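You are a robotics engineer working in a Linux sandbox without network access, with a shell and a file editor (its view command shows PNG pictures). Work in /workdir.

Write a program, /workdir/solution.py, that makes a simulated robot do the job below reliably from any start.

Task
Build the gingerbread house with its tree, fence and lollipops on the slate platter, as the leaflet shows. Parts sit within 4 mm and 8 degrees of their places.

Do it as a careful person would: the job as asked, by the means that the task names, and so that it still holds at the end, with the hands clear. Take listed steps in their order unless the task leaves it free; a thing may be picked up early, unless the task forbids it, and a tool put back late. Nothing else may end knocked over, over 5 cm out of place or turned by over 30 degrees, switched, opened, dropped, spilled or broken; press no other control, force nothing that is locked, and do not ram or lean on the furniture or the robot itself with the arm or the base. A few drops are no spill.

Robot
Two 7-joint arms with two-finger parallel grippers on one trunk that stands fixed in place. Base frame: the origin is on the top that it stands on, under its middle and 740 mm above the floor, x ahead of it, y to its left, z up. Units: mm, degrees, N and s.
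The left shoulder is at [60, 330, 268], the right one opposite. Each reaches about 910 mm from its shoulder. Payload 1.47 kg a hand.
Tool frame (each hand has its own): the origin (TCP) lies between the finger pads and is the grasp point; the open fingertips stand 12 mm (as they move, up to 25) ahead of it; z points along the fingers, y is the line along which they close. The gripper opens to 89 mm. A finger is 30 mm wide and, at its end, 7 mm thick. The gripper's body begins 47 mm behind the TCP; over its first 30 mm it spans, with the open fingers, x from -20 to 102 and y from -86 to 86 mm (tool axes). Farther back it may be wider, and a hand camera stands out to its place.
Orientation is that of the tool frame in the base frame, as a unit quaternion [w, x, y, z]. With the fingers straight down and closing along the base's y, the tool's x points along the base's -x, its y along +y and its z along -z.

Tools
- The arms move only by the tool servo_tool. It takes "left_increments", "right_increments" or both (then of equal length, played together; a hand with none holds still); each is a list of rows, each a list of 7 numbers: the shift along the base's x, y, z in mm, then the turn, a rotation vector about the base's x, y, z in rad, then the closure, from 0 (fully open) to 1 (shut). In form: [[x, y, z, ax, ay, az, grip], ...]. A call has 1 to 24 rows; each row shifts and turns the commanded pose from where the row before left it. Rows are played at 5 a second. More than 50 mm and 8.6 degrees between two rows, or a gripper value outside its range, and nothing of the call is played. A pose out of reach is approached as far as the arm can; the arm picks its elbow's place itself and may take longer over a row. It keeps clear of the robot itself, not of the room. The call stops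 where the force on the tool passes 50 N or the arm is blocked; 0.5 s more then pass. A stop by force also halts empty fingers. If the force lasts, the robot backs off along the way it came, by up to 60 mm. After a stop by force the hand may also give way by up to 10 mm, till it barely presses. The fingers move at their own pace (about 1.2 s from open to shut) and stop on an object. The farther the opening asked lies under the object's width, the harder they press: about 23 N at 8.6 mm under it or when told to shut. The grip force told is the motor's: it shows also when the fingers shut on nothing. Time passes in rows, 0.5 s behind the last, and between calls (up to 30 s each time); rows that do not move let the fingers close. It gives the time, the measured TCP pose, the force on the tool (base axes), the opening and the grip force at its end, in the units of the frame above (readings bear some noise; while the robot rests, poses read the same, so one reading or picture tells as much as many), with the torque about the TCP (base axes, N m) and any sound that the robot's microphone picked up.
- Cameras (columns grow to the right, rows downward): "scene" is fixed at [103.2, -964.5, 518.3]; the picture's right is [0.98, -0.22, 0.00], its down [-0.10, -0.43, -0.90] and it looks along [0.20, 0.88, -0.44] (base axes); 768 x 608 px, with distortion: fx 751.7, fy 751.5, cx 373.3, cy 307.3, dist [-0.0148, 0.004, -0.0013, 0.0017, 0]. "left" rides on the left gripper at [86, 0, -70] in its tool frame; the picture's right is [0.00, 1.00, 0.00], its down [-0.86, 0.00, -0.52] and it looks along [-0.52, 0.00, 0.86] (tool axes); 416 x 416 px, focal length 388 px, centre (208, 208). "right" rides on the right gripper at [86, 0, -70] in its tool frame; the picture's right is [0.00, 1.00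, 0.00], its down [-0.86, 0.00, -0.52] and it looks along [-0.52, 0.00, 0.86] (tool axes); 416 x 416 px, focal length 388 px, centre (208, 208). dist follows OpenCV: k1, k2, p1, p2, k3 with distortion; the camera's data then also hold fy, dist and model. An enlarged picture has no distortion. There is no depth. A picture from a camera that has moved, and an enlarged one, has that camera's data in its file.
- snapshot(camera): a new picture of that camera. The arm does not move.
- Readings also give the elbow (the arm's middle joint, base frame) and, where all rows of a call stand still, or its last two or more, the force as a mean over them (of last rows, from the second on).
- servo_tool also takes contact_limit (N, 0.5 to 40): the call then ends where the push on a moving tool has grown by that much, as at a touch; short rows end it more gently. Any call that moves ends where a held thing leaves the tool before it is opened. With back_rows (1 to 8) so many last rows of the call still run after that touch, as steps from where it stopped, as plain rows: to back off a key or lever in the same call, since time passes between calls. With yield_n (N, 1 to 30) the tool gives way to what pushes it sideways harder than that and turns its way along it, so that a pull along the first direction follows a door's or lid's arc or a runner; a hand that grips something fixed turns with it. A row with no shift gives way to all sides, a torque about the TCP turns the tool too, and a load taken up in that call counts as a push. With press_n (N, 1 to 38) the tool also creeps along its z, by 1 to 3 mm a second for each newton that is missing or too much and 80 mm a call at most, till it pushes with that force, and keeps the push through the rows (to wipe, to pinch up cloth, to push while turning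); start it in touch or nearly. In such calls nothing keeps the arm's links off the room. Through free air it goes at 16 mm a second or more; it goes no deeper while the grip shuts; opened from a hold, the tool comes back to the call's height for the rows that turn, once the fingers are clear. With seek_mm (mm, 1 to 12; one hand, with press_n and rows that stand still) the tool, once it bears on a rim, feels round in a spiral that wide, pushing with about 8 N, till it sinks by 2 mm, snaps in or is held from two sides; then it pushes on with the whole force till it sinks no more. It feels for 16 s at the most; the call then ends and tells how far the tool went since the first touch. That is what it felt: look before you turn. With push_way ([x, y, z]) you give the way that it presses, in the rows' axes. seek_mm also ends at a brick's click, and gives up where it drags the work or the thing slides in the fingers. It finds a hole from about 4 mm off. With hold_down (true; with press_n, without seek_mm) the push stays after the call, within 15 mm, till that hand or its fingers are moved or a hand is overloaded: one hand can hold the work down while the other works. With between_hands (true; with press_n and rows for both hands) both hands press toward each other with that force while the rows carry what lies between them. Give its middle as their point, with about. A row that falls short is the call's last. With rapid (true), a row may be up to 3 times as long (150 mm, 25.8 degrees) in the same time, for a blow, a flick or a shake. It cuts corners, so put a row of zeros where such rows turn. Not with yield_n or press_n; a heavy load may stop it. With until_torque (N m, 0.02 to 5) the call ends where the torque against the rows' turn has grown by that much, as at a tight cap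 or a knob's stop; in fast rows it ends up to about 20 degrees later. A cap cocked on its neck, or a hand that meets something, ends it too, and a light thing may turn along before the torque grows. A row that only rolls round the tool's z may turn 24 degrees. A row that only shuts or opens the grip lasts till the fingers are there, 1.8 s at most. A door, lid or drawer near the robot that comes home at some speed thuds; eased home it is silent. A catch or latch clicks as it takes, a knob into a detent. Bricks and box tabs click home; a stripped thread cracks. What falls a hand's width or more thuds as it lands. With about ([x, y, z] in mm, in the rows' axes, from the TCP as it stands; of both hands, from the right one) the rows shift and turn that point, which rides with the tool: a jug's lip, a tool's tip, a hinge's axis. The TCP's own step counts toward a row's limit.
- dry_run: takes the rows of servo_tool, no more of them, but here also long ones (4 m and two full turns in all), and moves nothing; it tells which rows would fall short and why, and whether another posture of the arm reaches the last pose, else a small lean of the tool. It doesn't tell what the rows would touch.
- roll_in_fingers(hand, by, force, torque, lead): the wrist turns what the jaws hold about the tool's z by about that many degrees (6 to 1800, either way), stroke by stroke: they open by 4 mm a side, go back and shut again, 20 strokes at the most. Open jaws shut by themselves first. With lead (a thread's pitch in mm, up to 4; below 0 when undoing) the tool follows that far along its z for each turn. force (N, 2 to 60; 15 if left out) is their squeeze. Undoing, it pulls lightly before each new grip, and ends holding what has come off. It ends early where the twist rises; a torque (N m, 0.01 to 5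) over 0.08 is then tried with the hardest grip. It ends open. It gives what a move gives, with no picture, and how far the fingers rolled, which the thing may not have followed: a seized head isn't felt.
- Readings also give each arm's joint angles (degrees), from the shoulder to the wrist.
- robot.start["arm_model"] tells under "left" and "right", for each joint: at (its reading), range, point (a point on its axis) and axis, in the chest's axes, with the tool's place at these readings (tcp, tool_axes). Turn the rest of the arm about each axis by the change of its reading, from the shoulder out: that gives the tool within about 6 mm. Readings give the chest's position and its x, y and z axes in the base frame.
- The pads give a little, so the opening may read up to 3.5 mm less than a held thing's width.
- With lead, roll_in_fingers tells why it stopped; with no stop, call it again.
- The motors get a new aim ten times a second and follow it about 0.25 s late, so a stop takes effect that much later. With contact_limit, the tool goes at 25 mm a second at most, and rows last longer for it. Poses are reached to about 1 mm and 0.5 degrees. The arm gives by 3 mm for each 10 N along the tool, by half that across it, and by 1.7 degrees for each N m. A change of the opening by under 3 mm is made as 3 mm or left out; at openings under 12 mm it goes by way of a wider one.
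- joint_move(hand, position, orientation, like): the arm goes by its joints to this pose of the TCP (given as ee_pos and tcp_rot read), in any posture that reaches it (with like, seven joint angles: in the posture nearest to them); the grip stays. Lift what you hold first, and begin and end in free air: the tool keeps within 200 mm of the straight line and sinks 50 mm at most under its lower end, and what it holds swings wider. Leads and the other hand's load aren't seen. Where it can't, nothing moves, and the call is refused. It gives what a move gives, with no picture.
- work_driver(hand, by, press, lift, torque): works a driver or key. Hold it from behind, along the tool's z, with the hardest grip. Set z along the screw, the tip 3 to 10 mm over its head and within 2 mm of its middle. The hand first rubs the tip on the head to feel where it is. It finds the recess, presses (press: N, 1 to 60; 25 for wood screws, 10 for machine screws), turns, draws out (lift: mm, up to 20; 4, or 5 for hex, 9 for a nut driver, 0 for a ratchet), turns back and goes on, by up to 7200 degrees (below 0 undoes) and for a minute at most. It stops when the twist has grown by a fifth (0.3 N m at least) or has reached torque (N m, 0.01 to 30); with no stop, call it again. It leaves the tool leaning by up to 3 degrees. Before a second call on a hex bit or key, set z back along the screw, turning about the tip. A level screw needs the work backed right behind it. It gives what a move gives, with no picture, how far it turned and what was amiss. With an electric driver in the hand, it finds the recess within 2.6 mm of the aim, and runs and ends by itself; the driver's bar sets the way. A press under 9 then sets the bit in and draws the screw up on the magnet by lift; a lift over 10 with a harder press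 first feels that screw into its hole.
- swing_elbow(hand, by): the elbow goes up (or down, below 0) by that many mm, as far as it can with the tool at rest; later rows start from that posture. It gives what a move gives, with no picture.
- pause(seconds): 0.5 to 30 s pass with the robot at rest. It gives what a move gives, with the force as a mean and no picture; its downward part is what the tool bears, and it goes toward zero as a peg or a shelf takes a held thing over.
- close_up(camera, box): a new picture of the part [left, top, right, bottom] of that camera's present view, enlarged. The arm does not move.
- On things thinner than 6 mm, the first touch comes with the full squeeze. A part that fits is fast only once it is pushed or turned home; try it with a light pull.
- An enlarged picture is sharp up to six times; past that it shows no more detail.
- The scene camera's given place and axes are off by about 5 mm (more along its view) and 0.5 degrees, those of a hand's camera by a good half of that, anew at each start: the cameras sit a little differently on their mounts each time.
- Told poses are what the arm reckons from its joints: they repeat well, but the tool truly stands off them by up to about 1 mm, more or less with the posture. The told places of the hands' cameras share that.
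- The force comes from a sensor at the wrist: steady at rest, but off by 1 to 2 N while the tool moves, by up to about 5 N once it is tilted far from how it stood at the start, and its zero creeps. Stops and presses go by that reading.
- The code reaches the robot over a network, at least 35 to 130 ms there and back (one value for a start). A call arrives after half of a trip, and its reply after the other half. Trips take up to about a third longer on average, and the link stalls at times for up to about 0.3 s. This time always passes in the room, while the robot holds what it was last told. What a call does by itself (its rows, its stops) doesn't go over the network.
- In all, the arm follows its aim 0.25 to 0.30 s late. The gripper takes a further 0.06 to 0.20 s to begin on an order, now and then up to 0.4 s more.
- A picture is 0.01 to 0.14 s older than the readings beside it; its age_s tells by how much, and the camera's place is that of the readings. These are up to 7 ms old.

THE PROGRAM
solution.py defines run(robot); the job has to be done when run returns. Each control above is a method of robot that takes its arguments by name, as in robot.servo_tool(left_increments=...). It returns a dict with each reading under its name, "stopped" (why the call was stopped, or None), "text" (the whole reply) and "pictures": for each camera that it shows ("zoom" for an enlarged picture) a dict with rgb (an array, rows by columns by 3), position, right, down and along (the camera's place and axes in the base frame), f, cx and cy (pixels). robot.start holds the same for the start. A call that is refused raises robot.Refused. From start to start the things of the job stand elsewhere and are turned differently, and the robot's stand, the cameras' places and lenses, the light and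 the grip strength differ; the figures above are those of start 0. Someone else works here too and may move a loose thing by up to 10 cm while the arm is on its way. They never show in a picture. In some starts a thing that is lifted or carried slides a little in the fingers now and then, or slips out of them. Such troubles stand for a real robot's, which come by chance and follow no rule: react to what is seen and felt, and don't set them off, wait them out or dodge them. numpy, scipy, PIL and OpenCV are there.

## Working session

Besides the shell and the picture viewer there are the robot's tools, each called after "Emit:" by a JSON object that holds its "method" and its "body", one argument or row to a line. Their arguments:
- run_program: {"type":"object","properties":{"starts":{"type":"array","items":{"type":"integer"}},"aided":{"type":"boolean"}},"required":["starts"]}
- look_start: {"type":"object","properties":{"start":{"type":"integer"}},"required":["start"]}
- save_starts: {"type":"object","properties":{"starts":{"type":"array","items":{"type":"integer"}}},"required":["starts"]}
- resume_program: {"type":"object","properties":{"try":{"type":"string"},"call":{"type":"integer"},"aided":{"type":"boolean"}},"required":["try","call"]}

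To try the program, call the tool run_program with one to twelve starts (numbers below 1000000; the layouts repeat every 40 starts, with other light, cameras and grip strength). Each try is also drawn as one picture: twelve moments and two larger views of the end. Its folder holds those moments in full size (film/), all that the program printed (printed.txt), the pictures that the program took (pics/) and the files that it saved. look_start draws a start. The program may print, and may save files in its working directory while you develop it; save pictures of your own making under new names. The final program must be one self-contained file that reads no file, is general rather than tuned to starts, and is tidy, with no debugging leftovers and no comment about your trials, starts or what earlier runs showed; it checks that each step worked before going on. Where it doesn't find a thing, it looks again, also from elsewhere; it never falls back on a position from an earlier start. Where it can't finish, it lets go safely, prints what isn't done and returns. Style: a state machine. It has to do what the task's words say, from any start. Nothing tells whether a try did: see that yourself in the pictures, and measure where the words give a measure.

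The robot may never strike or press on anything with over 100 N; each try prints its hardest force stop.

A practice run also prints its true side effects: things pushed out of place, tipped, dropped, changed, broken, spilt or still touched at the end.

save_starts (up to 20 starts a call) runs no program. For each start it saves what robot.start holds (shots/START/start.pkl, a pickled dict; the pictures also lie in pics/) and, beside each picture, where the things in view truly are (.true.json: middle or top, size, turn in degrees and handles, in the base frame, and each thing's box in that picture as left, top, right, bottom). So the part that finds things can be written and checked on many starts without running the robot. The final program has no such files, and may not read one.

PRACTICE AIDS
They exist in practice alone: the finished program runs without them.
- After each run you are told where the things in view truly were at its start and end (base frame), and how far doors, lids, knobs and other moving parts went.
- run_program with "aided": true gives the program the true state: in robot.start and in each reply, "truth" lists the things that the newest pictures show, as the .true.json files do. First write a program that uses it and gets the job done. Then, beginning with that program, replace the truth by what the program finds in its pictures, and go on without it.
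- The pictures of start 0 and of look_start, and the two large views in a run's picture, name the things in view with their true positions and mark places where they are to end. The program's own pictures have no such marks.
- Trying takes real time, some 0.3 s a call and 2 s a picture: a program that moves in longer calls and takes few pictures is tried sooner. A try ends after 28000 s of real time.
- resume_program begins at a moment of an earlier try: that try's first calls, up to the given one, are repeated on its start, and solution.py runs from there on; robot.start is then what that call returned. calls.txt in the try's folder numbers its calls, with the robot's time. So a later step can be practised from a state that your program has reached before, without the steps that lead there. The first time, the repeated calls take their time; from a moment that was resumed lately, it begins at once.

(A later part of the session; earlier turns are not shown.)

View /workdir/dev/m1.png

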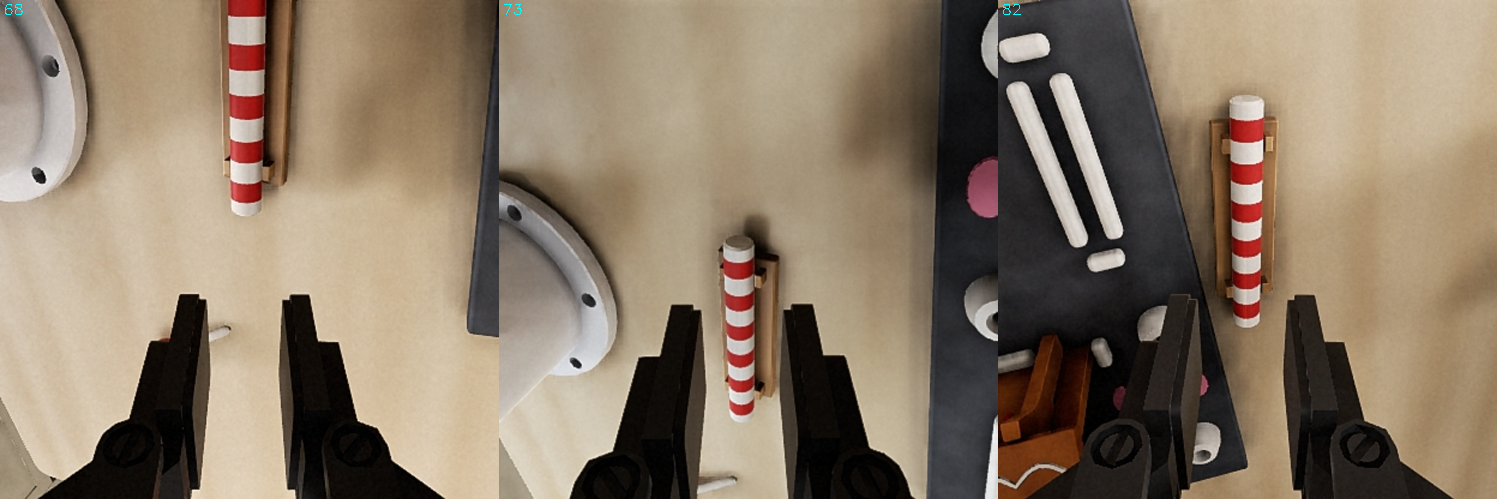

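```bash
cd /workdir/dev; ls src; wc -l src/*; cat src/09_plan.py
```

```text
01_geom.py
02_parts.py
03_arm.py
04_scene.py
05_rig.py
06_view.py
07_fit.py
08_find.py
09_plan.py
10_stock.py
11_machine.py
   101 src/01_geom.py
   274 src/02_parts.py
   211 src/03_arm.py
   227 src/04_scene.py
   143 src/05_rig.py
    98 src/06_view.py
   245 src/07_fit.py
   256 src/08_find.py
   321 src/09_plan.py
   247 src/10_stock.py
   437 src/11_machine.py
  2560 total
# ----------------------------------------------------------------------------- grasps

APPROACH = 70.0
STANDOFF = 15.0
NUDGE = 45.0


class Grasp:
    """A pose of the shut tool in a part's frame, the part's width between the fingers and how much less they are asked for."""

    def __init__(self, tool, width, cost=0.0, clearance=12.0, bite=1.9):
        self.tool, self.width, self.cost, self.bite = tool, width, cost, bite
        self.opening = min(width + clearance, FULL_OPENING)


def pinch(tips, width):
    """The tool pose whose fingertips' middle has the given pose."""
    return tips @ shift(z=-tip_reach(width))


def grasps(thing):
    """The usual ways to take a part so that it can be put in its place."""
    if thing.kind == "roof":
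        return [Grasp(pinch(turn(Y, a) @ shift(y=4.5 + abs(lean) / 3.9) @ turn(X, 90) @ turn(Y, lean), 16), 16,
                      0.1 * (a % 90 > 0) + abs(lean) / 8, 16)
                for a in range(0, 360, 30) for lean in (0, -12, 12, -22, 22)]
    if thing.kind == "candy stick":
        return [Grasp(pinch(turn(Y, 90) @ shift(z=3.0 - abs(lean) / 8) @ turn(Y, lean) @ turn(X, roll) @ flip, 12), 12,
                      abs(lean) / 12 + abs(roll) / 8)
                for lean in (0, -20, 20) for roll in (0, -10, 10) for flip in FLIPS]
    if thing.kind == "lollipop":
        found = []
        sides = likenesses(thing.kind)[::3] if thing.pose[2, 2] > 0.5 else [np.eye(4)]
        for side, lean, flip in itertools.product(sides, (0, 22, 30, 38, 46), FLIPS):
            tips = side @ turn(Y, 100 + lean) @ shift(lean / 4.6, 0, 6.0 - lean / 30)
            found.append(Grasp(pinch(tips @ flip, 19), 2 * BALL_RADIUS, (lean / 46) ** 2, 15))
        return found
    return face_grasps(thing, [0], [0], (22, 17, 14))


def face_grasps(thing, leans=range(-45, 46, 15), offsets=range(-42, 43, 14), depths=(22, 16)):
    """Grasps by a biscuit's faces, from above it or leaning in its plane, beside its middle by the offsets."""
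    body, found = thing.model.filling(1500), []
    area = np.prod((thing.model.high - thing.model.low)[::2]) / len(body)
    for lean, offset, depth in itertools.product(leans, offsets, depths):
        way = shift(z=thing.model.high[2] / 2) @ turn(Y, 180 + lean) @ shift(offset)
        across, _, along = apply(inverse(way), body).T
        along = along[np.abs(across) < 15]
        if len(along) and (along < along.min() + depth).sum() * area > 140:
            cost = (22 - depth) / 12 + abs(lean) / 30 + abs(offset) / 25
            found += [Grasp(pinch(way @ shift(z=along.min() + depth) @ flip, 6), 6, cost) for flip in FLIPS]
    return found


def edge_grasps(thing):
    """Grasps by opposite edges of a biscuit, from the face that is up."""
    corners = np.insert(thing.model.solids[0].outline, 1, 0, axis=1)
    rim = np.vstack([[a, *along_line(a, b, 1.0)] for a, b in zip(corners, np.roll(corners, -1, axis=0))])
    middle, found = thing.model.filling(500).mean(0) * Z, []
    for angle, offset in itertools.product(range(0, 360, 18), range(-60, 61, 6)):
        way = shift(*middle) @ turn(Y, angle) @ turn(X, np.copysign(90, thing.pose[2, 1])) @ shift(offset)
        across, along, _ = apply(inverse(way), rim).T
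        between, beside = np.abs(across) < 14.5, np.abs(across) < 17.5
        if between.sum() < 20:
            continue
        low, high = along[between].min(), along[between].max()
        touches = [across[between & (np.abs(along - end) < 0.4)] for end in (low, high)]
        first, last = max(map(min, touches)), min(map(max, touches))
        steepness = max(low - along[beside].min(), along[beside].max() - high)
        if 20 < high - low < 78 and last - first > -3 and steepness < 1.4:
            lever = max(first + offset, -last - offset, 0)
            for depth in (6.0, 2.2, 1.0):
                tips = way @ shift(0, (low + high) / 2, depth)
                cost = lever / 15 + ramp(last - first, 12, 0) + ramp(depth, 3, 1)
                found.append(Grasp(pinch(tips, high - low), high - low, cost, 10, 4.5))
    return found


def loose_grasps(thing):
    """The ways to take a part that is only to be handed over or laid down elsewhere."""
    found = []
    if thing.model.is_biscuit:
        return edge_grasps(thing) + face_grasps(thing, range(0, 360, 30), depths=[16])
    if thing.kind == "lollipop":
        leans = [(0, 0), (0, 9), (15, 3.3), (15, 9), (30, 6.5), (30, 9.5), (42, 9.5), (55, 9.5)]
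        for azimuth, (lean, offset), side, roll in itertools.product(range(0, 360, 15), leans, (-1, 1), (0, -12, 12, -21, 21)):
            tips = shift(*thing.pose[:3, 3]) @ turn(Z, azimuth) @ turn(Y, 180 + side * lean) @ turn(X, roll) \
                @ shift(side * offset, 0, 6.0 - lean / 30 - abs(roll) / 7)
            cost = abs(dot(tips[:3, 1], thing.pose[:3, 2])) + offset / 10 + abs(roll) / 8
            found.append(Grasp(inverse(thing.pose) @ pinch(tips, 19), 2 * BALL_RADIUS, cost, 10 - abs(roll) / 7))
        for grip, lean, depth, flip in itertools.product((24, 17, 11), (0, -15), (3.5, 1.5, 0), FLIPS):
            tips = z_along(thing.pose[:3, 2] * (X + Y), apply(thing.pose, (grip - STEM_LENGTH) * Z)) @ turn(Y, 90 + lean)
            found.append(Grasp(inverse(thing.pose) @ pinch(tips @ shift(15, 0, depth + 1) @ flip, 4.5), 4.5, 4 - grip / 12 - depth / 4, 6))
        return found
    if thing.kind == "candy stick":
        for end, lean, roll, flip in itertools.product((-56, 56), (0, -25, 25), (0, -22, 22, -34, 34), FLIPS):
            tips = turn(Y, 90) @ shift(x=end * 47 / 56) @ turn(X, roll) @ turn(Y, lean) @ shift(end * 9 / 56, 0, 3.0) @ flip
            found.append(Grasp(pinch(tips, 12), 12, 2 + abs(lean) / 20 + abs(roll) / 20, 8))
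    return grasps(thing) + found


def likenesses(kind):
    """The turns that leave a part as it is."""
    if kind == "roof":
        return [np.eye(4), turn(Y, 180)]
    if kind == "candy stick":
        return [turn(Z, roll) @ turn(X, flip) for roll in (0, -25, 25) for flip in (0, 180)]
    return [turn(Z, a) for a in range(0, 360, 20 if kind == "lollipop" else 180)]


def misfit(thing, goal):
    """By how many mm and degrees a part is off a goal."""
    if thing.kind == "lollipop":
        return gap(thing.pose, goal)[0], angle_between(thing.pose[:3, 2], goal[:3, 2])
    distance = np.linalg.norm(thing.middle - Thing(thing.kind, goal).middle)
    if thing.kind == "candy stick":
        return distance, min(angle_between(thing.pose[:3, 2], s * goal[:3, 2]) for s in (-1, 1))
    return distance, min(gap(thing.pose, goal @ likeness)[1] for likeness in likenesses(thing.kind))


def in_place(part, goal, strict=False):
    """A lollipop is judged by its ball, which tells its lean better than the thin stem does."""
    distance, angle = misfit(part, goal)
    reach, lean = (4.6, 12) if part.kind == "lollipop" else (4.0, 7)
    return distance < (3.3 if strict else reach) and angle < lean


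# ----------------------------------------------------------------------------- plans

MEETING_SPOTS = np.array(list(itertools.product((200, 260, 330, 400), (-240, -160, -80, 0, 80), (80, 120, 180))), float)


class Landing:
    """A pose on a base (or on the table) to which a part is let down from a height."""

    def __init__(self, kind, pose, height, base=None, cost=0.0):
        self.ghost, self.height, self.cost = Thing(kind, pose, base), height, cost

    @property
    def way(self):
        """Straight down; a roof panel comes a little aslant, between the ridge and the gables' hooks."""
        return -unit(self.ghost.pose[:3, 1] + 2 * Z) if self.ghost.kind == "roof" and self.ghost.base else -Z

    def above(self, height):
        return moved(self.ghost.pose, -height * self.way)


class Transfer:
    """One arm's plan to take a part and let it down at a landing, or to hold it up for the next Transfer."""

    def __init__(self, cost, arm, part, grasp, landing, pick_posture, place_posture, then=None):
        self.cost, self.arm, self.part, self.grasp, self.landing = cost, arm, part, grasp, landing
        self.pick_posture, self.place_posture, self.then = pick_posture, place_posture, then


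def lean_cost(tool):
    lean = angle_between(tool[:3, 2], -Z)
    return (lean / 50) ** 2 if lean < 70 else np.inf


def plan_pick(rig, arm, part, grasp, things):
    """The cost of taking a part and the posture to begin at, or None. After two fumbles, a nudge is due."""
    if rig.holder and rig.holder.held is part:
        return (0.0, None) if arm.held is part else None
    tool, known = part.pose @ grasp.tool, [thing for thing in things if thing.kind != "clutter"]
    reach = part.fumbles % 3 < 2 and plan_reach(arm, [tool @ shift(z=-APPROACH), tool], grasp.opening, known,
                                                rig.other_volume(arm, True))
    if not reach:
        return None
    hand = place_spheres(tool, hand_spheres(grasp.opening))
    room = min((thing.distance(hand[:, :3]) - hand[:, 3]).min() for thing in things)
    return reach[0] + (1 + 2 * part.fumbles) * ramp(room, 6, 0) + 4 * ramp(room, 3, -6), reach[1]


def plan_place(rig, arm, grasp, landing, things):
    """The cost of letting a part down and the posture to begin at, or None."""
    tools = [landing.above(height) @ grasp.tool for height in (landing.height + STANDOFF, 0)]
    return plan_reach(arm, tools, grasp.width + 8, things, rig.other_volume(arm, True))


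def plan_transfer(rig, part, options, landings, things):
    """The cheapest Transfer of a part, with one of the grasps, to one of the landings; or None."""
    rest = [t for t in things if t is not part]
    best, limit = None, np.inf
    for grasp, arm in itertools.product(sorted(options, key=lambda g: g.cost), rig.arms.values()):
        costs = [grasp.cost + landing.cost + lean_cost(landing.ghost.pose @ grasp.tool) for landing in landings]
        pick = min(costs, default=np.inf) < limit and plan_pick(rig, arm, part, grasp, things)
        for landing, cost in zip(landings, costs):
            place = pick and cost + pick[0] < limit and plan_place(rig, arm, grasp, landing, rest)
            if place and cost + pick[0] + place[0] < limit:
                best = Transfer(cost + pick[0] + place[0], arm, part, grasp, landing, pick[1], place[1])
                limit = best.cost - 0.05
    return best


def plan_relay(rig, part, options, spots, landings, things):
    """The cheapest Transfer of a part to a spot on the table from which it can go to a landing; or None."""
    rest, stops = [t for t in things if t is not part], []
    for spot, degrees in itertools.product(spots, range(0, 360, 60)):
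        pose = shift(*spot) @ turn(Z, degrees) @ lying(part.kind)
        ghost = Thing(part.kind, pose)
        onward = plan_transfer(rig, ghost, grasps(ghost), landings, rest + [ghost])
        if onward:
            stops.append((onward.cost, pose))
    rolls = likenesses(part.kind) if part.kind == "candy stick" else [np.eye(4)]
    stops = [Landing(part.kind, pose @ roll, 12, cost=cost)
             for cost, pose in sorted(stops, key=lambda stop: stop[0])[:12] for roll in rolls]
    return plan_transfer(rig, part, options, stops, things)


def plan_rest(rig, part, options, spots, things):
    """A Transfer, with one of the grasps, that puts a part on the table just as it hangs from the hand; or None."""
    for grasp in sorted(options, key=lambda g: g.cost):
        hanging = POINTING_DOWN @ inverse(grasp.tool)
        low = min(lowest(place_spheres(hanging, part.model.spheres())),
                  lowest(place_spheres(POINTING_DOWN, hand_spheres(grasp.width + 8))) - 1)
        stops = [Landing(part.kind, shift(*spot, -low) @ turn(Z, degrees) @ hanging, 12)
                 for spot, degrees in itertools.product(spots, range(0, 360, 60))]
        plan = plan_transfer(rig, part, [grasp], stops, things)
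        if plan:
            return plan
    return None


def present_grasp(arm):
    return Grasp(inverse(arm.grip), arm.opening + 0.4)


def hands_gap(given, taken):
    """The least gap between two hands at a part while one comes and the other goes, and while either is away."""
    giver, taker = (np.array([place_spheres(grasp.tool @ shift(z=-back), hand_spheres(grasp.opening))
                              for back in (0, 15, 35, APPROACH)]) for grasp in (given, taken))
    gaps = np.array([sphere_gap(taker, giver[0]), sphere_gap(giver, taker[0])])
    return gaps.min(), gaps[:, -1].min()


def plan_meeting(rig, giver, part, given, taken, things):
    """The part's pose and the giver's and the taker's posture for a hand-over in the air, low over bare table; or None."""
    taker, options = rig.other(giver), []
    between = z_along(given.tool[:3, 2] - taken.tool[:3, 2], (given.tool + taken.tool)[:3, 3] / 2)
    for spot, degrees, roll in itertools.product(MEETING_SPOTS, (0, -30, 30), range(0, 360, 30)):
        pose = z_along(heading(bearing(taker.shoulder - giver.shoulder) + degrees), spot) @ turn(Z, roll) @ inverse(between)
        rising = max((pose @ grasp.tool)[2, 2] for grasp in (given, taken))
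        if rising < 0.2:
            options.append((spot[2] / 60 + 4 * rising + abs(degrees) / 60 + np.linalg.norm(spot - part.middle) / 300, pose))
    below = np.array([(*pose[:2, 3], 35) for _, pose in options])
    costs = [cost for cost, _ in options] + 3 * ramp(np.min([thing.distance(below) for thing in things], axis=0), 90, 20)
    for _, pose in (options[i] for i in np.argsort(costs)):
        if room_gap(place_spheres(pose, part.model.spheres()), things).min() > 25:
            give, take = ([pose @ grasp.tool @ shift(z=-APPROACH), pose @ grasp.tool] for grasp in (given, taken))
            if min(hand_slack(tools[0], 40, things)[1] for tools in (give, take)) > 15:
                offer = plan_reach(giver, give[::-1], given.opening, things, rig.other_volume(giver, True))
                fetch = offer and plan_reach(taker, take, taken.opening, things, giver.volume(posture=offer[1]))
                if fetch and offer[0] + fetch[0] < 6:
                    return pose, offer[1], fetch[1]
    return None


def plan_handover(rig, part, options, landings, things):
    """The cheapest Transfer of a biscuit, with one of the grasps, to the other hand and so to a landing; or None."""
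    rest, pairs = [t for t in things if t is not part], []
    for giver in rig.arms.values():
        taker = rig.other(giver)
        picks = [(grasp, plan_pick(rig, giver, part, grasp, things)) for grasp in options]
        picks = sorted([(grasp.cost + pick[0], grasp, pick[1]) for grasp, pick in picks if pick], key=lambda p: p[0])
        for taken in (grasps(part) if part.kind == "roof" else face_grasps(part, depths=[20])) if picks else []:
            fitting = []
            for cost, given, posture in picks[:40]:
                near, apart = hands_gap(given, taken)
                if near > 8 and apart > 46:
                    fitting.append((cost + 2 * ramp(near, 25, 8), given, posture))
            places = [(plan_place(rig, taker, taken, landing, rest), landing) for landing in landings if fitting]
            for (place, landing), (cost, given, posture) in itertools.product(places, fitting):
                if place:
                    onward = Transfer(taken.cost + place[0], taker, part, taken, landing, None, place[1])
                    pairs.append(Transfer(cost + onward.cost, giver, part, given, None, posture, None, onward))
    for plan in sorted(pairs, key=lambda pair: pair.cost)[:12]:
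        meeting = plan_meeting(rig, plan.arm, part, plan.grasp, plan.then.grasp, rest)
        if meeting:
            pose, plan.place_posture, plan.then.pick_posture = meeting
            plan.landing = Landing(part.kind, pose, 0)
            return plan
    return None


def plan_nudge(rig, part, things, inland, former):
    """An arm, its first posture and the ends of a level push by shut fingers that gives a part more room; or None.

    The part is to ram nothing, nor to get nearer to the table's edge (inland tells how far a point is from that).
    It should get away from the robot's columns, and not return to its former places.
    """
    rest, options = [t for t in things if t is not part], []
    spheres, fingers = place_spheres(part.pose, part.model.spheres()), hand_spheres(0)[:FINGER_SPHERES]
    columns = np.array([thing.pose[:3, 3] for thing in rest if thing.kind in ("trunk", "arm foot")])
    for degrees in bearing(np.cross(Z, part.pose[:3, 1])) + np.arange(0, 360, 15):
        way = heading(degrees)
        places = part.middle + np.outer((0, NUDGE), way)
        rooms = room_gap(spheres + np.outer(np.linspace(0, NUDGE, 16), (*way, 0))[:, None] + (0, 0, 1, 0), rest)
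        if rooms[1:].min() < min(rooms[0].min(), 0) - 2 or inland(places[1]) < min(inland(places[0]), 10):
            continue
        remoteness = ramp(np.linalg.norm(places[:, None] - columns, axis=-1), 100, 230).sum(1)
        gain = np.diff(np.minimum(rooms[[0, -1]], 30).mean(1) + 30 * remoteness)[0]
        gain -= sum(8 * ramp(np.linalg.norm(places[1] - place), 35, 15) for place in former)
        for aside, height, lean, yaw in itertools.product((0, -9, 9, -18, 18), (2.8, 11, 20), (0, 25), range(0, 360, 90)):
            tips = shift(*part.middle[:2]) @ turn(Z, degrees) @ shift(y=aside) @ turn(Y, lean) @ turn(Z, yaw)
            tool = pinch(tips @ POINTING_DOWN, 0)
            tool = moved(tool, (lowest(spheres) + height + lean / 25 - lowest(place_spheres(tool, fingers))) * Z)
            backs = np.arange(90, 0, -3)
            gaps = part.distance(apply(tool, fingers[:, :3]) - backs[:, None, None] * way) - fingers[:, 3]
            if gaps.min() < -1.5:
                back = backs[np.argmax(gaps.min(1) < 0)]
                cost = abs(aside) / 10 + height / 20 + lean / 15 - gain / 2
                options.append((cost, [moved(tool, (d - back) * way) for d in (-10, NUDGE)]))
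    for _, (start, end) in sorted(options, key=lambda option: option[0]):
        if min(hand_slack(start, 0, things)) > 1.2 + min(part.fumbles, 4) / 4:
            plans = [(plan_reach(arm, [moved(start, APPROACH * Z), start, end], 0, rest, rig.other_volume(arm, True)), arm)
                     for arm in rig.arms.values()]
            if any(plan for plan, _ in plans):
                (_, posture), arm = min((pair for pair in plans if pair[0]), key=lambda pair: pair[0][0])
                return arm, posture, start, end
    return None
```

```bash
cd /workdir/dev; cat src/11_machine.py
```

```text
# ----------------------------------------------------------------------------- the state machine

RIM_OFFSET = 2.2    # how far off its hole's axis a lollipop's ball is when the stem just leans on the rim
MIDWAY = (280, -20, 0)
MAX_SETBACKS = 14   # in one step
FAILURES = (Trouble, ValueError, IndexError)    # views that show too little can leave the numbers without a solution


class Builder:
    """Each state is a method that returns the next state, or None at the end. A Trouble leads to recover."""

    def __init__(self, robot):
        self.rig = Rig(robot)
        self.table = Table(self.rig)
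        self.step = self.plan = self.suspect = None
        self.watching, self.regrips = False, 0
        self.fumbled = []    # where parts lay when a hand went for them, since one was last carried off
        self.setbacks = collections.Counter()

    def run(self):
        state = self.survey
        while state is not None:
            try:
                state = state()
            except FAILURES as trouble:
                print(f"{self.step.name if self.step else 'looking'}: {trouble}")
                self.setbacks[self.step] += 1
                state = self.recover if self.setbacks[self.step] < MAX_SETBACKS + 4 else self.finish

    # ------------------------------------------------------------------------- states

    def survey(self):
        """Finds the platter, the racks and the loose parts."""
        table = self.table
        views = table.overview(self.setbacks[None])
        if not table.of("platter") and not table.seek(views, [platter_pattern()]):
            raise Trouble("the platter is not in sight")
        behind = table.platter.middle[:2] + [(80, -230), (280, 230)]
        if table.unseen and table.seek(views, [leaflet_pattern()], behind):
            table.unseen = []
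        if not all(arm.calibrated for arm in self.rig.arms.values()):
            table.calibrate(views)
        for kind in PACKING:
            if not table.of(kind) and not table.seek_rack(views, kind):
                raise Trouble(f"the {kind} is not in sight")
        table.seek_lying(views)
        table.clutter = [clutter(views, table.things)]
        if table.missing():
            table.hunt(1)
        for arm in self.rig.arms.values():
            arm.floor = Clutter.HEIGHT + 20
        return self.choose

    def choose(self):
        """Plans the first step that isn't done, or the putting aside of a part that hinders it."""
        rig, table, holder = self.rig, self.table, self.rig.holder
        if not self.undone():
            return self.inspect
        self.step, self.plan = self.undone()[0], None
        hopeful, blocker = self.setbacks[self.step] < MAX_SETBACKS, self.blocker()
        for part in table.parts():
            part.fumbles = sum(np.linalg.norm(part.middle - place) < 12 for place in self.fumbled)
        if holder:
            if hopeful and not blocker and holder.held.kind == self.step.kind:
                self.plan = self.plan_step()
            self.plan = self.plan or self.plan_aside(holder.held, [present_grasp(holder)])
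            if not self.plan:
                raise Trouble("there is no way to put the part down")
            return self.carry
        if not hopeful:
            return self.finish
        self.plan = self.plan_aside(blocker, loose_grasps(blocker)) if blocker else self.plan_step()
        return self.approach if self.plan else self.nudge

    def nudge(self):
        """Pushes a part that the fingers can't take to where they have more room."""
        rig, table, things = self.rig, self.table, self.table.obstacles()
        parts = [self.blocker()] if self.blocker() else self.candidates()
        for part in parts:
            self.suspect, plan = part.middle, plan_nudge(rig, part, things, table.inland, self.fumbled)
            self.fumbled.append(part.middle)
            if plan:
                arm, posture, start, end = plan
                rig.park(rig.other(arm), things)
                rig.jaws(arm, 0)
                rig.travel(arm, posture, things)
                if not rig.glide(arm, [start], 2, contact_limit=4):
                    rig.glide(arm, [end], 3, contact_limit=5)
                rig.glide(arm, [moved(arm.tool, 4 * unit((start - end)[:3, 3])), moved(arm.tool, 2 * APPROACH * Z)], 12)
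                table.things.remove(part)
                raise Trouble("the part had to be nudged")
        table.things = [thing for thing in table.things if thing not in parts]
        raise Trouble("no part is in sight and in reach")

    def approach(self):
        """Brings the hand over the part and makes sure of where that is."""
        rig, table, arm, part = self.rig, self.table, self.plan.arm, self.plan.part
        self.fumbled.append(part.middle)
        rig.park(rig.other(arm), table.obstacles())
        rig.jaws(arm, self.plan.grasp.opening)
        rig.travel(arm, self.plan.pick_posture, table.obstacles())
        seen = Thing(part.kind, part.pose)
        doubt = Doubt((3, 3, 0.4), (1, 1, 3))
        fit = Fit([table.picture(arm)], {seen: doubt}, [t for t in table.things if t is not part])
        if fit.match[seen] > 0.4:
            part.pose = seen.pose
        elif fit.seen[seen] > 30:
            raise Trouble("the part is not where it was")
        return self.pick

    def pick(self):
        self.close_on(self.plan)
        self.plan.arm.hold(self.plan.part)
        return self.carry

    def carry(self):
        rig, arm, things = self.rig, self.plan.arm, self.table.obstacles()
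        self.lift(arm)
        rig.park(rig.other(arm), things)
        rig.carry(arm, self.plan.place_posture, things)
        self.watching, self.regrips, self.fumbled = False, 0, []
        if self.plan.then:
            return self.hand_over
        return self.align if self.plan.landing.ghost.base else self.set_down

    def hand_over(self):
        """The other hand takes the part, by a grasp with which it can be placed."""
        rig, table, part, giver, then = self.rig, self.table, self.plan.part, self.plan.arm, self.plan.then
        rig.jaws(then.arm, then.grasp.opening)
        rig.travel(then.arm, then.pick_posture, table.obstacles())
        if not fit_held([table.picture(giver), table.picture(then.arm)], giver, {}, table.things):
            raise Trouble("the part is not seen as expected")
        giver.hold(part)
        if hands_gap(present_grasp(giver), then.grasp)[0] < 4 or gap(then.arm.tool, part.pose @ then.grasp.tool)[1] > 25:
            raise Trouble("the part has turned in the fingers")
        self.close_on(then)
        giver.held = None
        then.arm.hold(part)
        self.plan = then
        self.let_go(giver)
        return self.carry

    def set_down(self):
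        """Lays the part on the table, to take it anew."""
        arm, landing = self.plan.arm, self.plan.landing
        self.rig.move(arm, [landing.above(landing.height + 8) @ inverse(arm.grip)], 8)
        self.rig.glide(arm, [landing.above(-1) @ inverse(arm.grip)], 1.5, contact_limit=4)
        self.let_go(arm)
        self.setbacks[self.step] += 1
        return self.choose

    def align(self):
        """Brings the part right over its place."""
        arm, part, landing = self.plan.arm, self.plan.part, self.plan.landing
        for attempt in range(5):
            self.measure(trust=3 * min(attempt, 1))
            distance, angle = gap(part.pose, landing.above(landing.height))
            if distance < 1.5 and angle < 1.5:
                part.upset = False
                return self.insert
            if angle > 18:
                raise Trouble("the part has turned in the fingers")
            self.rig.move(arm, [landing.above(landing.height) @ inverse(arm.grip)], 6)
        raise Trouble("the part does not line up with its place")

    def insert(self):
        """Lets the part down till it touches; a lollipop only till its stem is well in the hole."""
        arm, part, landing = self.plan.arm, self.plan.part, self.plan.landing
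        lollipop = part.kind == "lollipop"
        height = landing.height - 3
        for _ in range(3):
            tools = [landing.above(h) @ inverse(arm.grip) for h in (height, 1.5 if lollipop else -3)]
            self.rig.glide(arm, tools, 1.3, contact_limit=4)
            self.measure(trust=10)
            height = 1 - dot(part.middle - landing.ghost.middle, landing.way)
            part.pose = moved(part.pose, min(height - 1, 0) * landing.way)
            distance, angle = misfit(part, landing.ghost.pose)
            if distance < (5 if lollipop else 3) and angle < (11 if lollipop else 4):
                return self.prop if lollipop else self.release
            if angle > 15:
                break
            if part.kind == "roof":
                height = landing.height - 3
        raise Trouble("the part did not go home")

    def prop(self):
        """Rests a lollipop's stem against the rim of its hole: let go upright, it would topple and skid askew."""
        arm, part, goal = self.plan.arm, self.plan.part, self.plan.landing.ghost.pose
        side = unit(arm.tool[:3, 1] * (X + Y))
        side *= -1 if dot(side, (part.pose - goal)[:3, 3]) > 0 else 1
        for offset in (0.7 * side + 0.3 * Z, RIM_OFFSET * side - 0.2 * Z):
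            for _ in range(4):
                way = (moved(goal, offset) - part.pose)[:3, 3]
                if dot(way, side) < 0.4 and np.linalg.norm(np.cross(way, side)) < 0.9:
                    break
                self.rig.glide(arm, [moved(arm.tool, way)], 0.7)
        self.plan.grasp = Grasp(inverse(frame(arm.tool[:3, :3].T @ goal[:3, :3], arm.grip[:3, 3])), 2 * BALL_RADIUS, 0, 10)
        part.pose = goal
        return self.release

    def regrip(self):
        """Takes a lollipop that has skidded askew by its ball again, where it stands."""
        arm, part = self.plan.arm, self.plan.part
        part.pose = frame(self.plan.landing.ghost.pose[:3, :3], part.pose[:3, 3])
        self.rig.jaws(arm, self.plan.grasp.opening)
        self.close_on(self.plan)
        centred = dot(inverse(self.plan.grasp.tool)[:3, 3] - apply(inverse(arm.tool), part.pose[:3, 3]), Y)
        part.pose = moved(part.pose, centred * arm.tool[:3, 1])
        arm.hold(part)
        self.regrips += 1
        return self.prop

    def release(self):
        self.plan.part.ride(self.table.platter)
        self.let_go(self.plan.arm)
        return self.check

    def check(self):
        """Makes sure that the part sits in its place; from more sides, where it seems not to."""
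        table, arm, part = self.table, self.plan.arm, self.plan.part
        views = [table.picture(arm), table.picture(self.rig.other(arm), part.middle, 95)]
        for azimuth in (-60, 60, None):
            fit = table.refit(views, part, {table.platter: NUDGED})
            if fit.match[part] > GOOD_MATCH and in_place(part, self.goal(self.step), strict=True):
                part.step, self.plan = self.step, None
                for each in self.rig.arms.values():
                    each.shunned = []
                return self.choose
            askew = part.kind == "lollipop" and fit.match[part] > GOOD_MATCH and misfit(part, self.goal(self.step))[0] < 8
            if askew and len(views) == 2 and self.regrips < 5:
                return self.regrip
            if azimuth is not None:
                views += table.look(part.middle, 260, azimuth, 45)
        raise Trouble("the part does not sit right")

    def recover(self):
        """Gets the hands clear after a trouble."""
        rig, table, holder = self.rig, self.table, self.rig.holder
        if self.plan:
            self.suspect = self.plan.part.middle
            self.plan.arm.shunned.append(self.plan.arm.joints)
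        self.plan = None
        lost = holder.held if holder and holder.squeeze < SLACK_GRIP else None
        if lost:
            holder.held = None
        for arm in rig.arms.values():
            if arm.held is None and self.room(arm) < TRAVEL_MARGIN - 5:
                self.let_go(arm)
        if lost:
            table.things.remove(lost)
            rig.glide(holder, [moved(holder.tool, max(170 - holder.tool[2, 3], 0) * Z)], 12)
        elif holder:
            self.lift(holder)
        if self.step is None:
            return self.survey if self.setbacks[None] < MAX_SETBACKS else self.finish
        return self.search

    def search(self):
        """Looks again round the spot of the trouble, then all over the table for what is missing."""
        table = self.table
        for arm in self.rig.arms.values():
            if arm.held is None:
                self.rig.park(arm, table.obstacles())
        if self.suspect is not None:
            table.take_stock(self.suspect)
        if table.missing() and not self.rig.holder:
            table.hunt(self.setbacks[self.step] - 1)
        self.review()
        return self.choose

    def inspect(self):
        """Looks over the finished work."""
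        self.suspect = self.table.platter.middle
        self.table.take_stock(self.suspect, 300)
        self.review()
        if self.undone():
            self.step = self.undone()[0]
            raise Trouble("the part is no longer in its place")
        return self.finish

    def finish(self):
        """Puts down what is still held, takes the hands away and reports."""
        for arm in self.rig.arms.values():
            try:
                if arm.held is not None:
                    self.rig.glide(arm, [moved(arm.tool, -arm.tool[2, 3] * Z)], 4, contact_limit=3)
                    self.let_go(arm)
                self.rig.park(arm, self.table.obstacles())
            except FAILURES as trouble:
                print(f"leaving: {trouble}")
        print(f"Not done: {', '.join(step.name for step in self.undone())}." if self.undone() else "The house is built.")
        return None

    # ------------------------------------------------------------------------- what the states share

    def goal(self, step):
        return self.table.platter.pose @ step.pose

    def undone(self):
        return [step for step in STEPS if all(thing.step is not step for thing in self.table.things)]

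    def review(self):
        """Notes which parts are in their places, by where they were last seen. A near miss is first tried anew."""
        for part in self.table.parts():
            strict = part.step is None and part.kind != "lollipop" and self.setbacks[self.step] < 3
            part.step = next((s for s in STEPS if s.kind == part.kind and in_place(part, self.goal(s), strict)), None)
            if part.step:
                part.upset = False
                part.ride(self.table.platter)

    def in_the_way(self):
        """The loose parts that lie where the step's part has to pass; first those of other kinds."""
        ghost, found = Thing(self.step.kind, self.goal(self.step)), []
        descent = np.arange(0, self.step.height, 4)[:, None, None] * Z
        for part in self.table.parts():
            spheres = place_spheres(part.pose, part.model.spheres())
            if part.step is None and (ghost.distance(spheres[:, :3] - descent) < spheres[:, 3] + 1).any():
                found.append(part)
        return sorted(found, key=lambda part: part.kind == ghost.kind)

    def candidates(self):
        """The loose parts that would do for the step; only the one that lies in the way, if there is one."""
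        parts = [part for part in self.table.of(self.step.kind) if part.step is None and not covered(part, self.table.things)]
        return [part for part in self.in_the_way() if part in parts] or parts

    def blocker(self):
        """A part that has to be put aside before the step can be done, or None."""
        parts = self.in_the_way()
        usable = [part.kind for part in parts] == [self.step.kind] and not self.rig.holder
        return parts[0] if parts and not usable else None

    def plan_step(self):
        """A Transfer for the step: straight to the place, else by the other hand or by a spot on the table."""
        rig, table, step, things = self.rig, self.table, self.step, self.table.obstacles()
        landings = [Landing(step.kind, self.goal(step) @ likeness, step.height, table.platter)
                    for likeness in likenesses(step.kind)]
        if rig.holder:
            parts, usual, loose = [rig.holder.held], *[lambda _: [present_grasp(rig.holder)]] * 2
        else:
            parts, usual, loose = self.candidates(), grasps, loose_grasps
        planners = [lambda part: plan_transfer(rig, part, usual(part), landings, things)]
        if MODELS[step.kind].is_biscuit:
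            if step.kind != "roof" and not rig.holder:
                planners.append(lambda part: plan_transfer(rig, part, face_grasps(part), landings, things))
            planners.append(lambda part: plan_handover(rig, part, loose(part), landings, things))
            if step.kind != "roof" and not rig.holder:
                planners.append(lambda part: self.plan_aside(part, edge_grasps(part)))
        if step.kind == "candy stick":
            planners.append(lambda part: plan_transfer(rig, part, loose(part), landings, things))
        if step.kind in ("roof", "candy stick", "lollipop"):
            spots = table.free_spots(table.platter.middle)
            planners.append(lambda part: plan_relay(rig, part, usual(part) + loose(part), spots, landings, things))
        for planner in planners:
            plans = list(filter(None, map(planner, parts)))
            if plans:
                return min(plans, key=lambda plan: plan.cost)
        return None

    def plan_aside(self, part, options):
        """A Transfer, with one of the grasps, to a bare spot that both arms reach."""
        return plan_rest(self.rig, part, options, self.table.free_spots(MIDWAY), self.table.obstacles())

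    def room(self, arm, offset=(0, 0, 0)):
        """The gap between the things and a hand with its load, were it shifted."""
        things = [thing for thing in self.table.things if thing is not arm.held]
        return room_gap(place_spheres(moved(arm.tool, offset), arm.load()), things).min()

    def lift(self, arm):
        """Raises a held part till it is clear of everything; aslant where something is in the way."""
        options = []
        for slant in (0, 1, 10):
            path = np.arange(0, 130, 10)[:, None] * unit(Z - slant * arm.tool[:3, 2])
            rooms = np.array([self.room(arm, offset) for offset in path])
            end = np.argmax(np.minimum(rooms, TRAVEL_MARGIN))
            options.append((rooms[:end + 1].min() + 0.1 * min(rooms[end], TRAVEL_MARGIN) - min(slant, 1.5) * 2, path[end]))
        offset = max(options, key=lambda option: option[0])[1]
        if offset.any() and self.rig.glide(arm, [moved(arm.tool, offset)], 12):
            raise Trouble("the part is caught")

    def close_on(self, plan):
        """Moves the open fingers round the part and shuts them gently."""
        rig, arm, tool = self.rig, plan.arm, plan.part.pose @ plan.grasp.tool
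        ahead = apply(inverse(arm.tool), tool[:3, 3])[2]
        rig.move(arm, [tool @ shift(z=15 - min(ahead, APPROACH))])
        rig.glide(arm, [tool], 2.5, contact_limit=5)
        if gap(arm.tool, tool)[0] > 3:
            raise Trouble("the fingers did not get to the part")
        for bite in (plan.grasp.bite, plan.grasp.bite + 3):
            rig.jaws(arm, plan.grasp.width - bite)
            if arm.squeeze > 1.5 * SLACK_GRIP:
                return
        raise Trouble("the fingers closed on nothing")

    def let_go(self, arm):
        """Opens the fingers a little and draws them straight back."""
        arm.held = None
        self.rig.jaws(arm, max(arm.opening + 8, 14))
        if self.rig.glide(arm, [arm.tool @ shift(z=-APPROACH)], 12):
            raise Trouble("the hand is caught")

    def watch(self, avoid):
        """Takes the free hand's camera to where it sees the part and its place, not from the avoided eyes' side."""
        table, arm, part, landing = self.table, self.plan.arm, self.plan.part, self.plan.landing
        target = (part.middle + landing.ghost.middle) / 2
        traced = part.model.spheres()[:, :3]
        beads = apply(table.platter.pose, table.platter.model.spheres()[::2, :3]) + 4 * Z
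        rim = apply(landing.above(landing.height), traced)
        points = np.vstack([rim, apply(landing.above(4), traced[::2]), beads[np.linalg.norm(beads - target, axis=1) < 100]])
        alike = [thing for thing in table.parts() if thing.model.is_biscuit and part.model.is_biscuit]
        options = []
        for azimuth, elevation, distance in itertools.product(range(-180, 180, 20), (20, 30, 45, 60), (240, 320)):
            tool = aiming(target, distance, azimuth, elevation)
            blending = strikes(rim, unit(rim - (tool @ CAMERA_MOUNT)[:3, 3]), 300, alike).mean()
            cost = 5 * (1 - abs(dot(heading(azimuth), arm.tool[:3, 1]))) + 6 * blending + abs(elevation - 30) / 40 + distance / 400
            cost += sum(5 * ramp(angle_between(heading(azimuth), (target - eye) * (X + Y)), 60, 20) for eye in avoid)
            options.append((cost, tool))
        sweep = landing.ghost.middle - part.middle
        self.watching = table.visit([self.rig.other(arm)], points, options, sweep) is not None

    def measure(self, trust=0.0):
        """Learns from both hands' cameras how the part sits in the fingers and where its place is."""
        table, arm, part = self.table, self.plan.arm, self.plan.part
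        target = (part.middle + self.plan.landing.ghost.middle) / 2
        views, believed, platter = [table.picture(arm)], part.pose, table.platter.pose
        for _ in range(3):
            if not self.watching or len(views) > 1:
                self.watch([view.pose[:3, 3] for view in views[1:]])
            if self.watching:
                views.append(table.picture(self.rig.other(arm), target, 70 if part.kind == "lollipop" else 95))
            if fit_held(views, arm, {table.platter: NUDGED}, table.things, trust):
                return arm.hold(part)
            part.pose, table.platter.pose = believed, platter
        raise Trouble("the part or the platter is not seen as expected")


def run(robot):
    Builder(robot).run()
```

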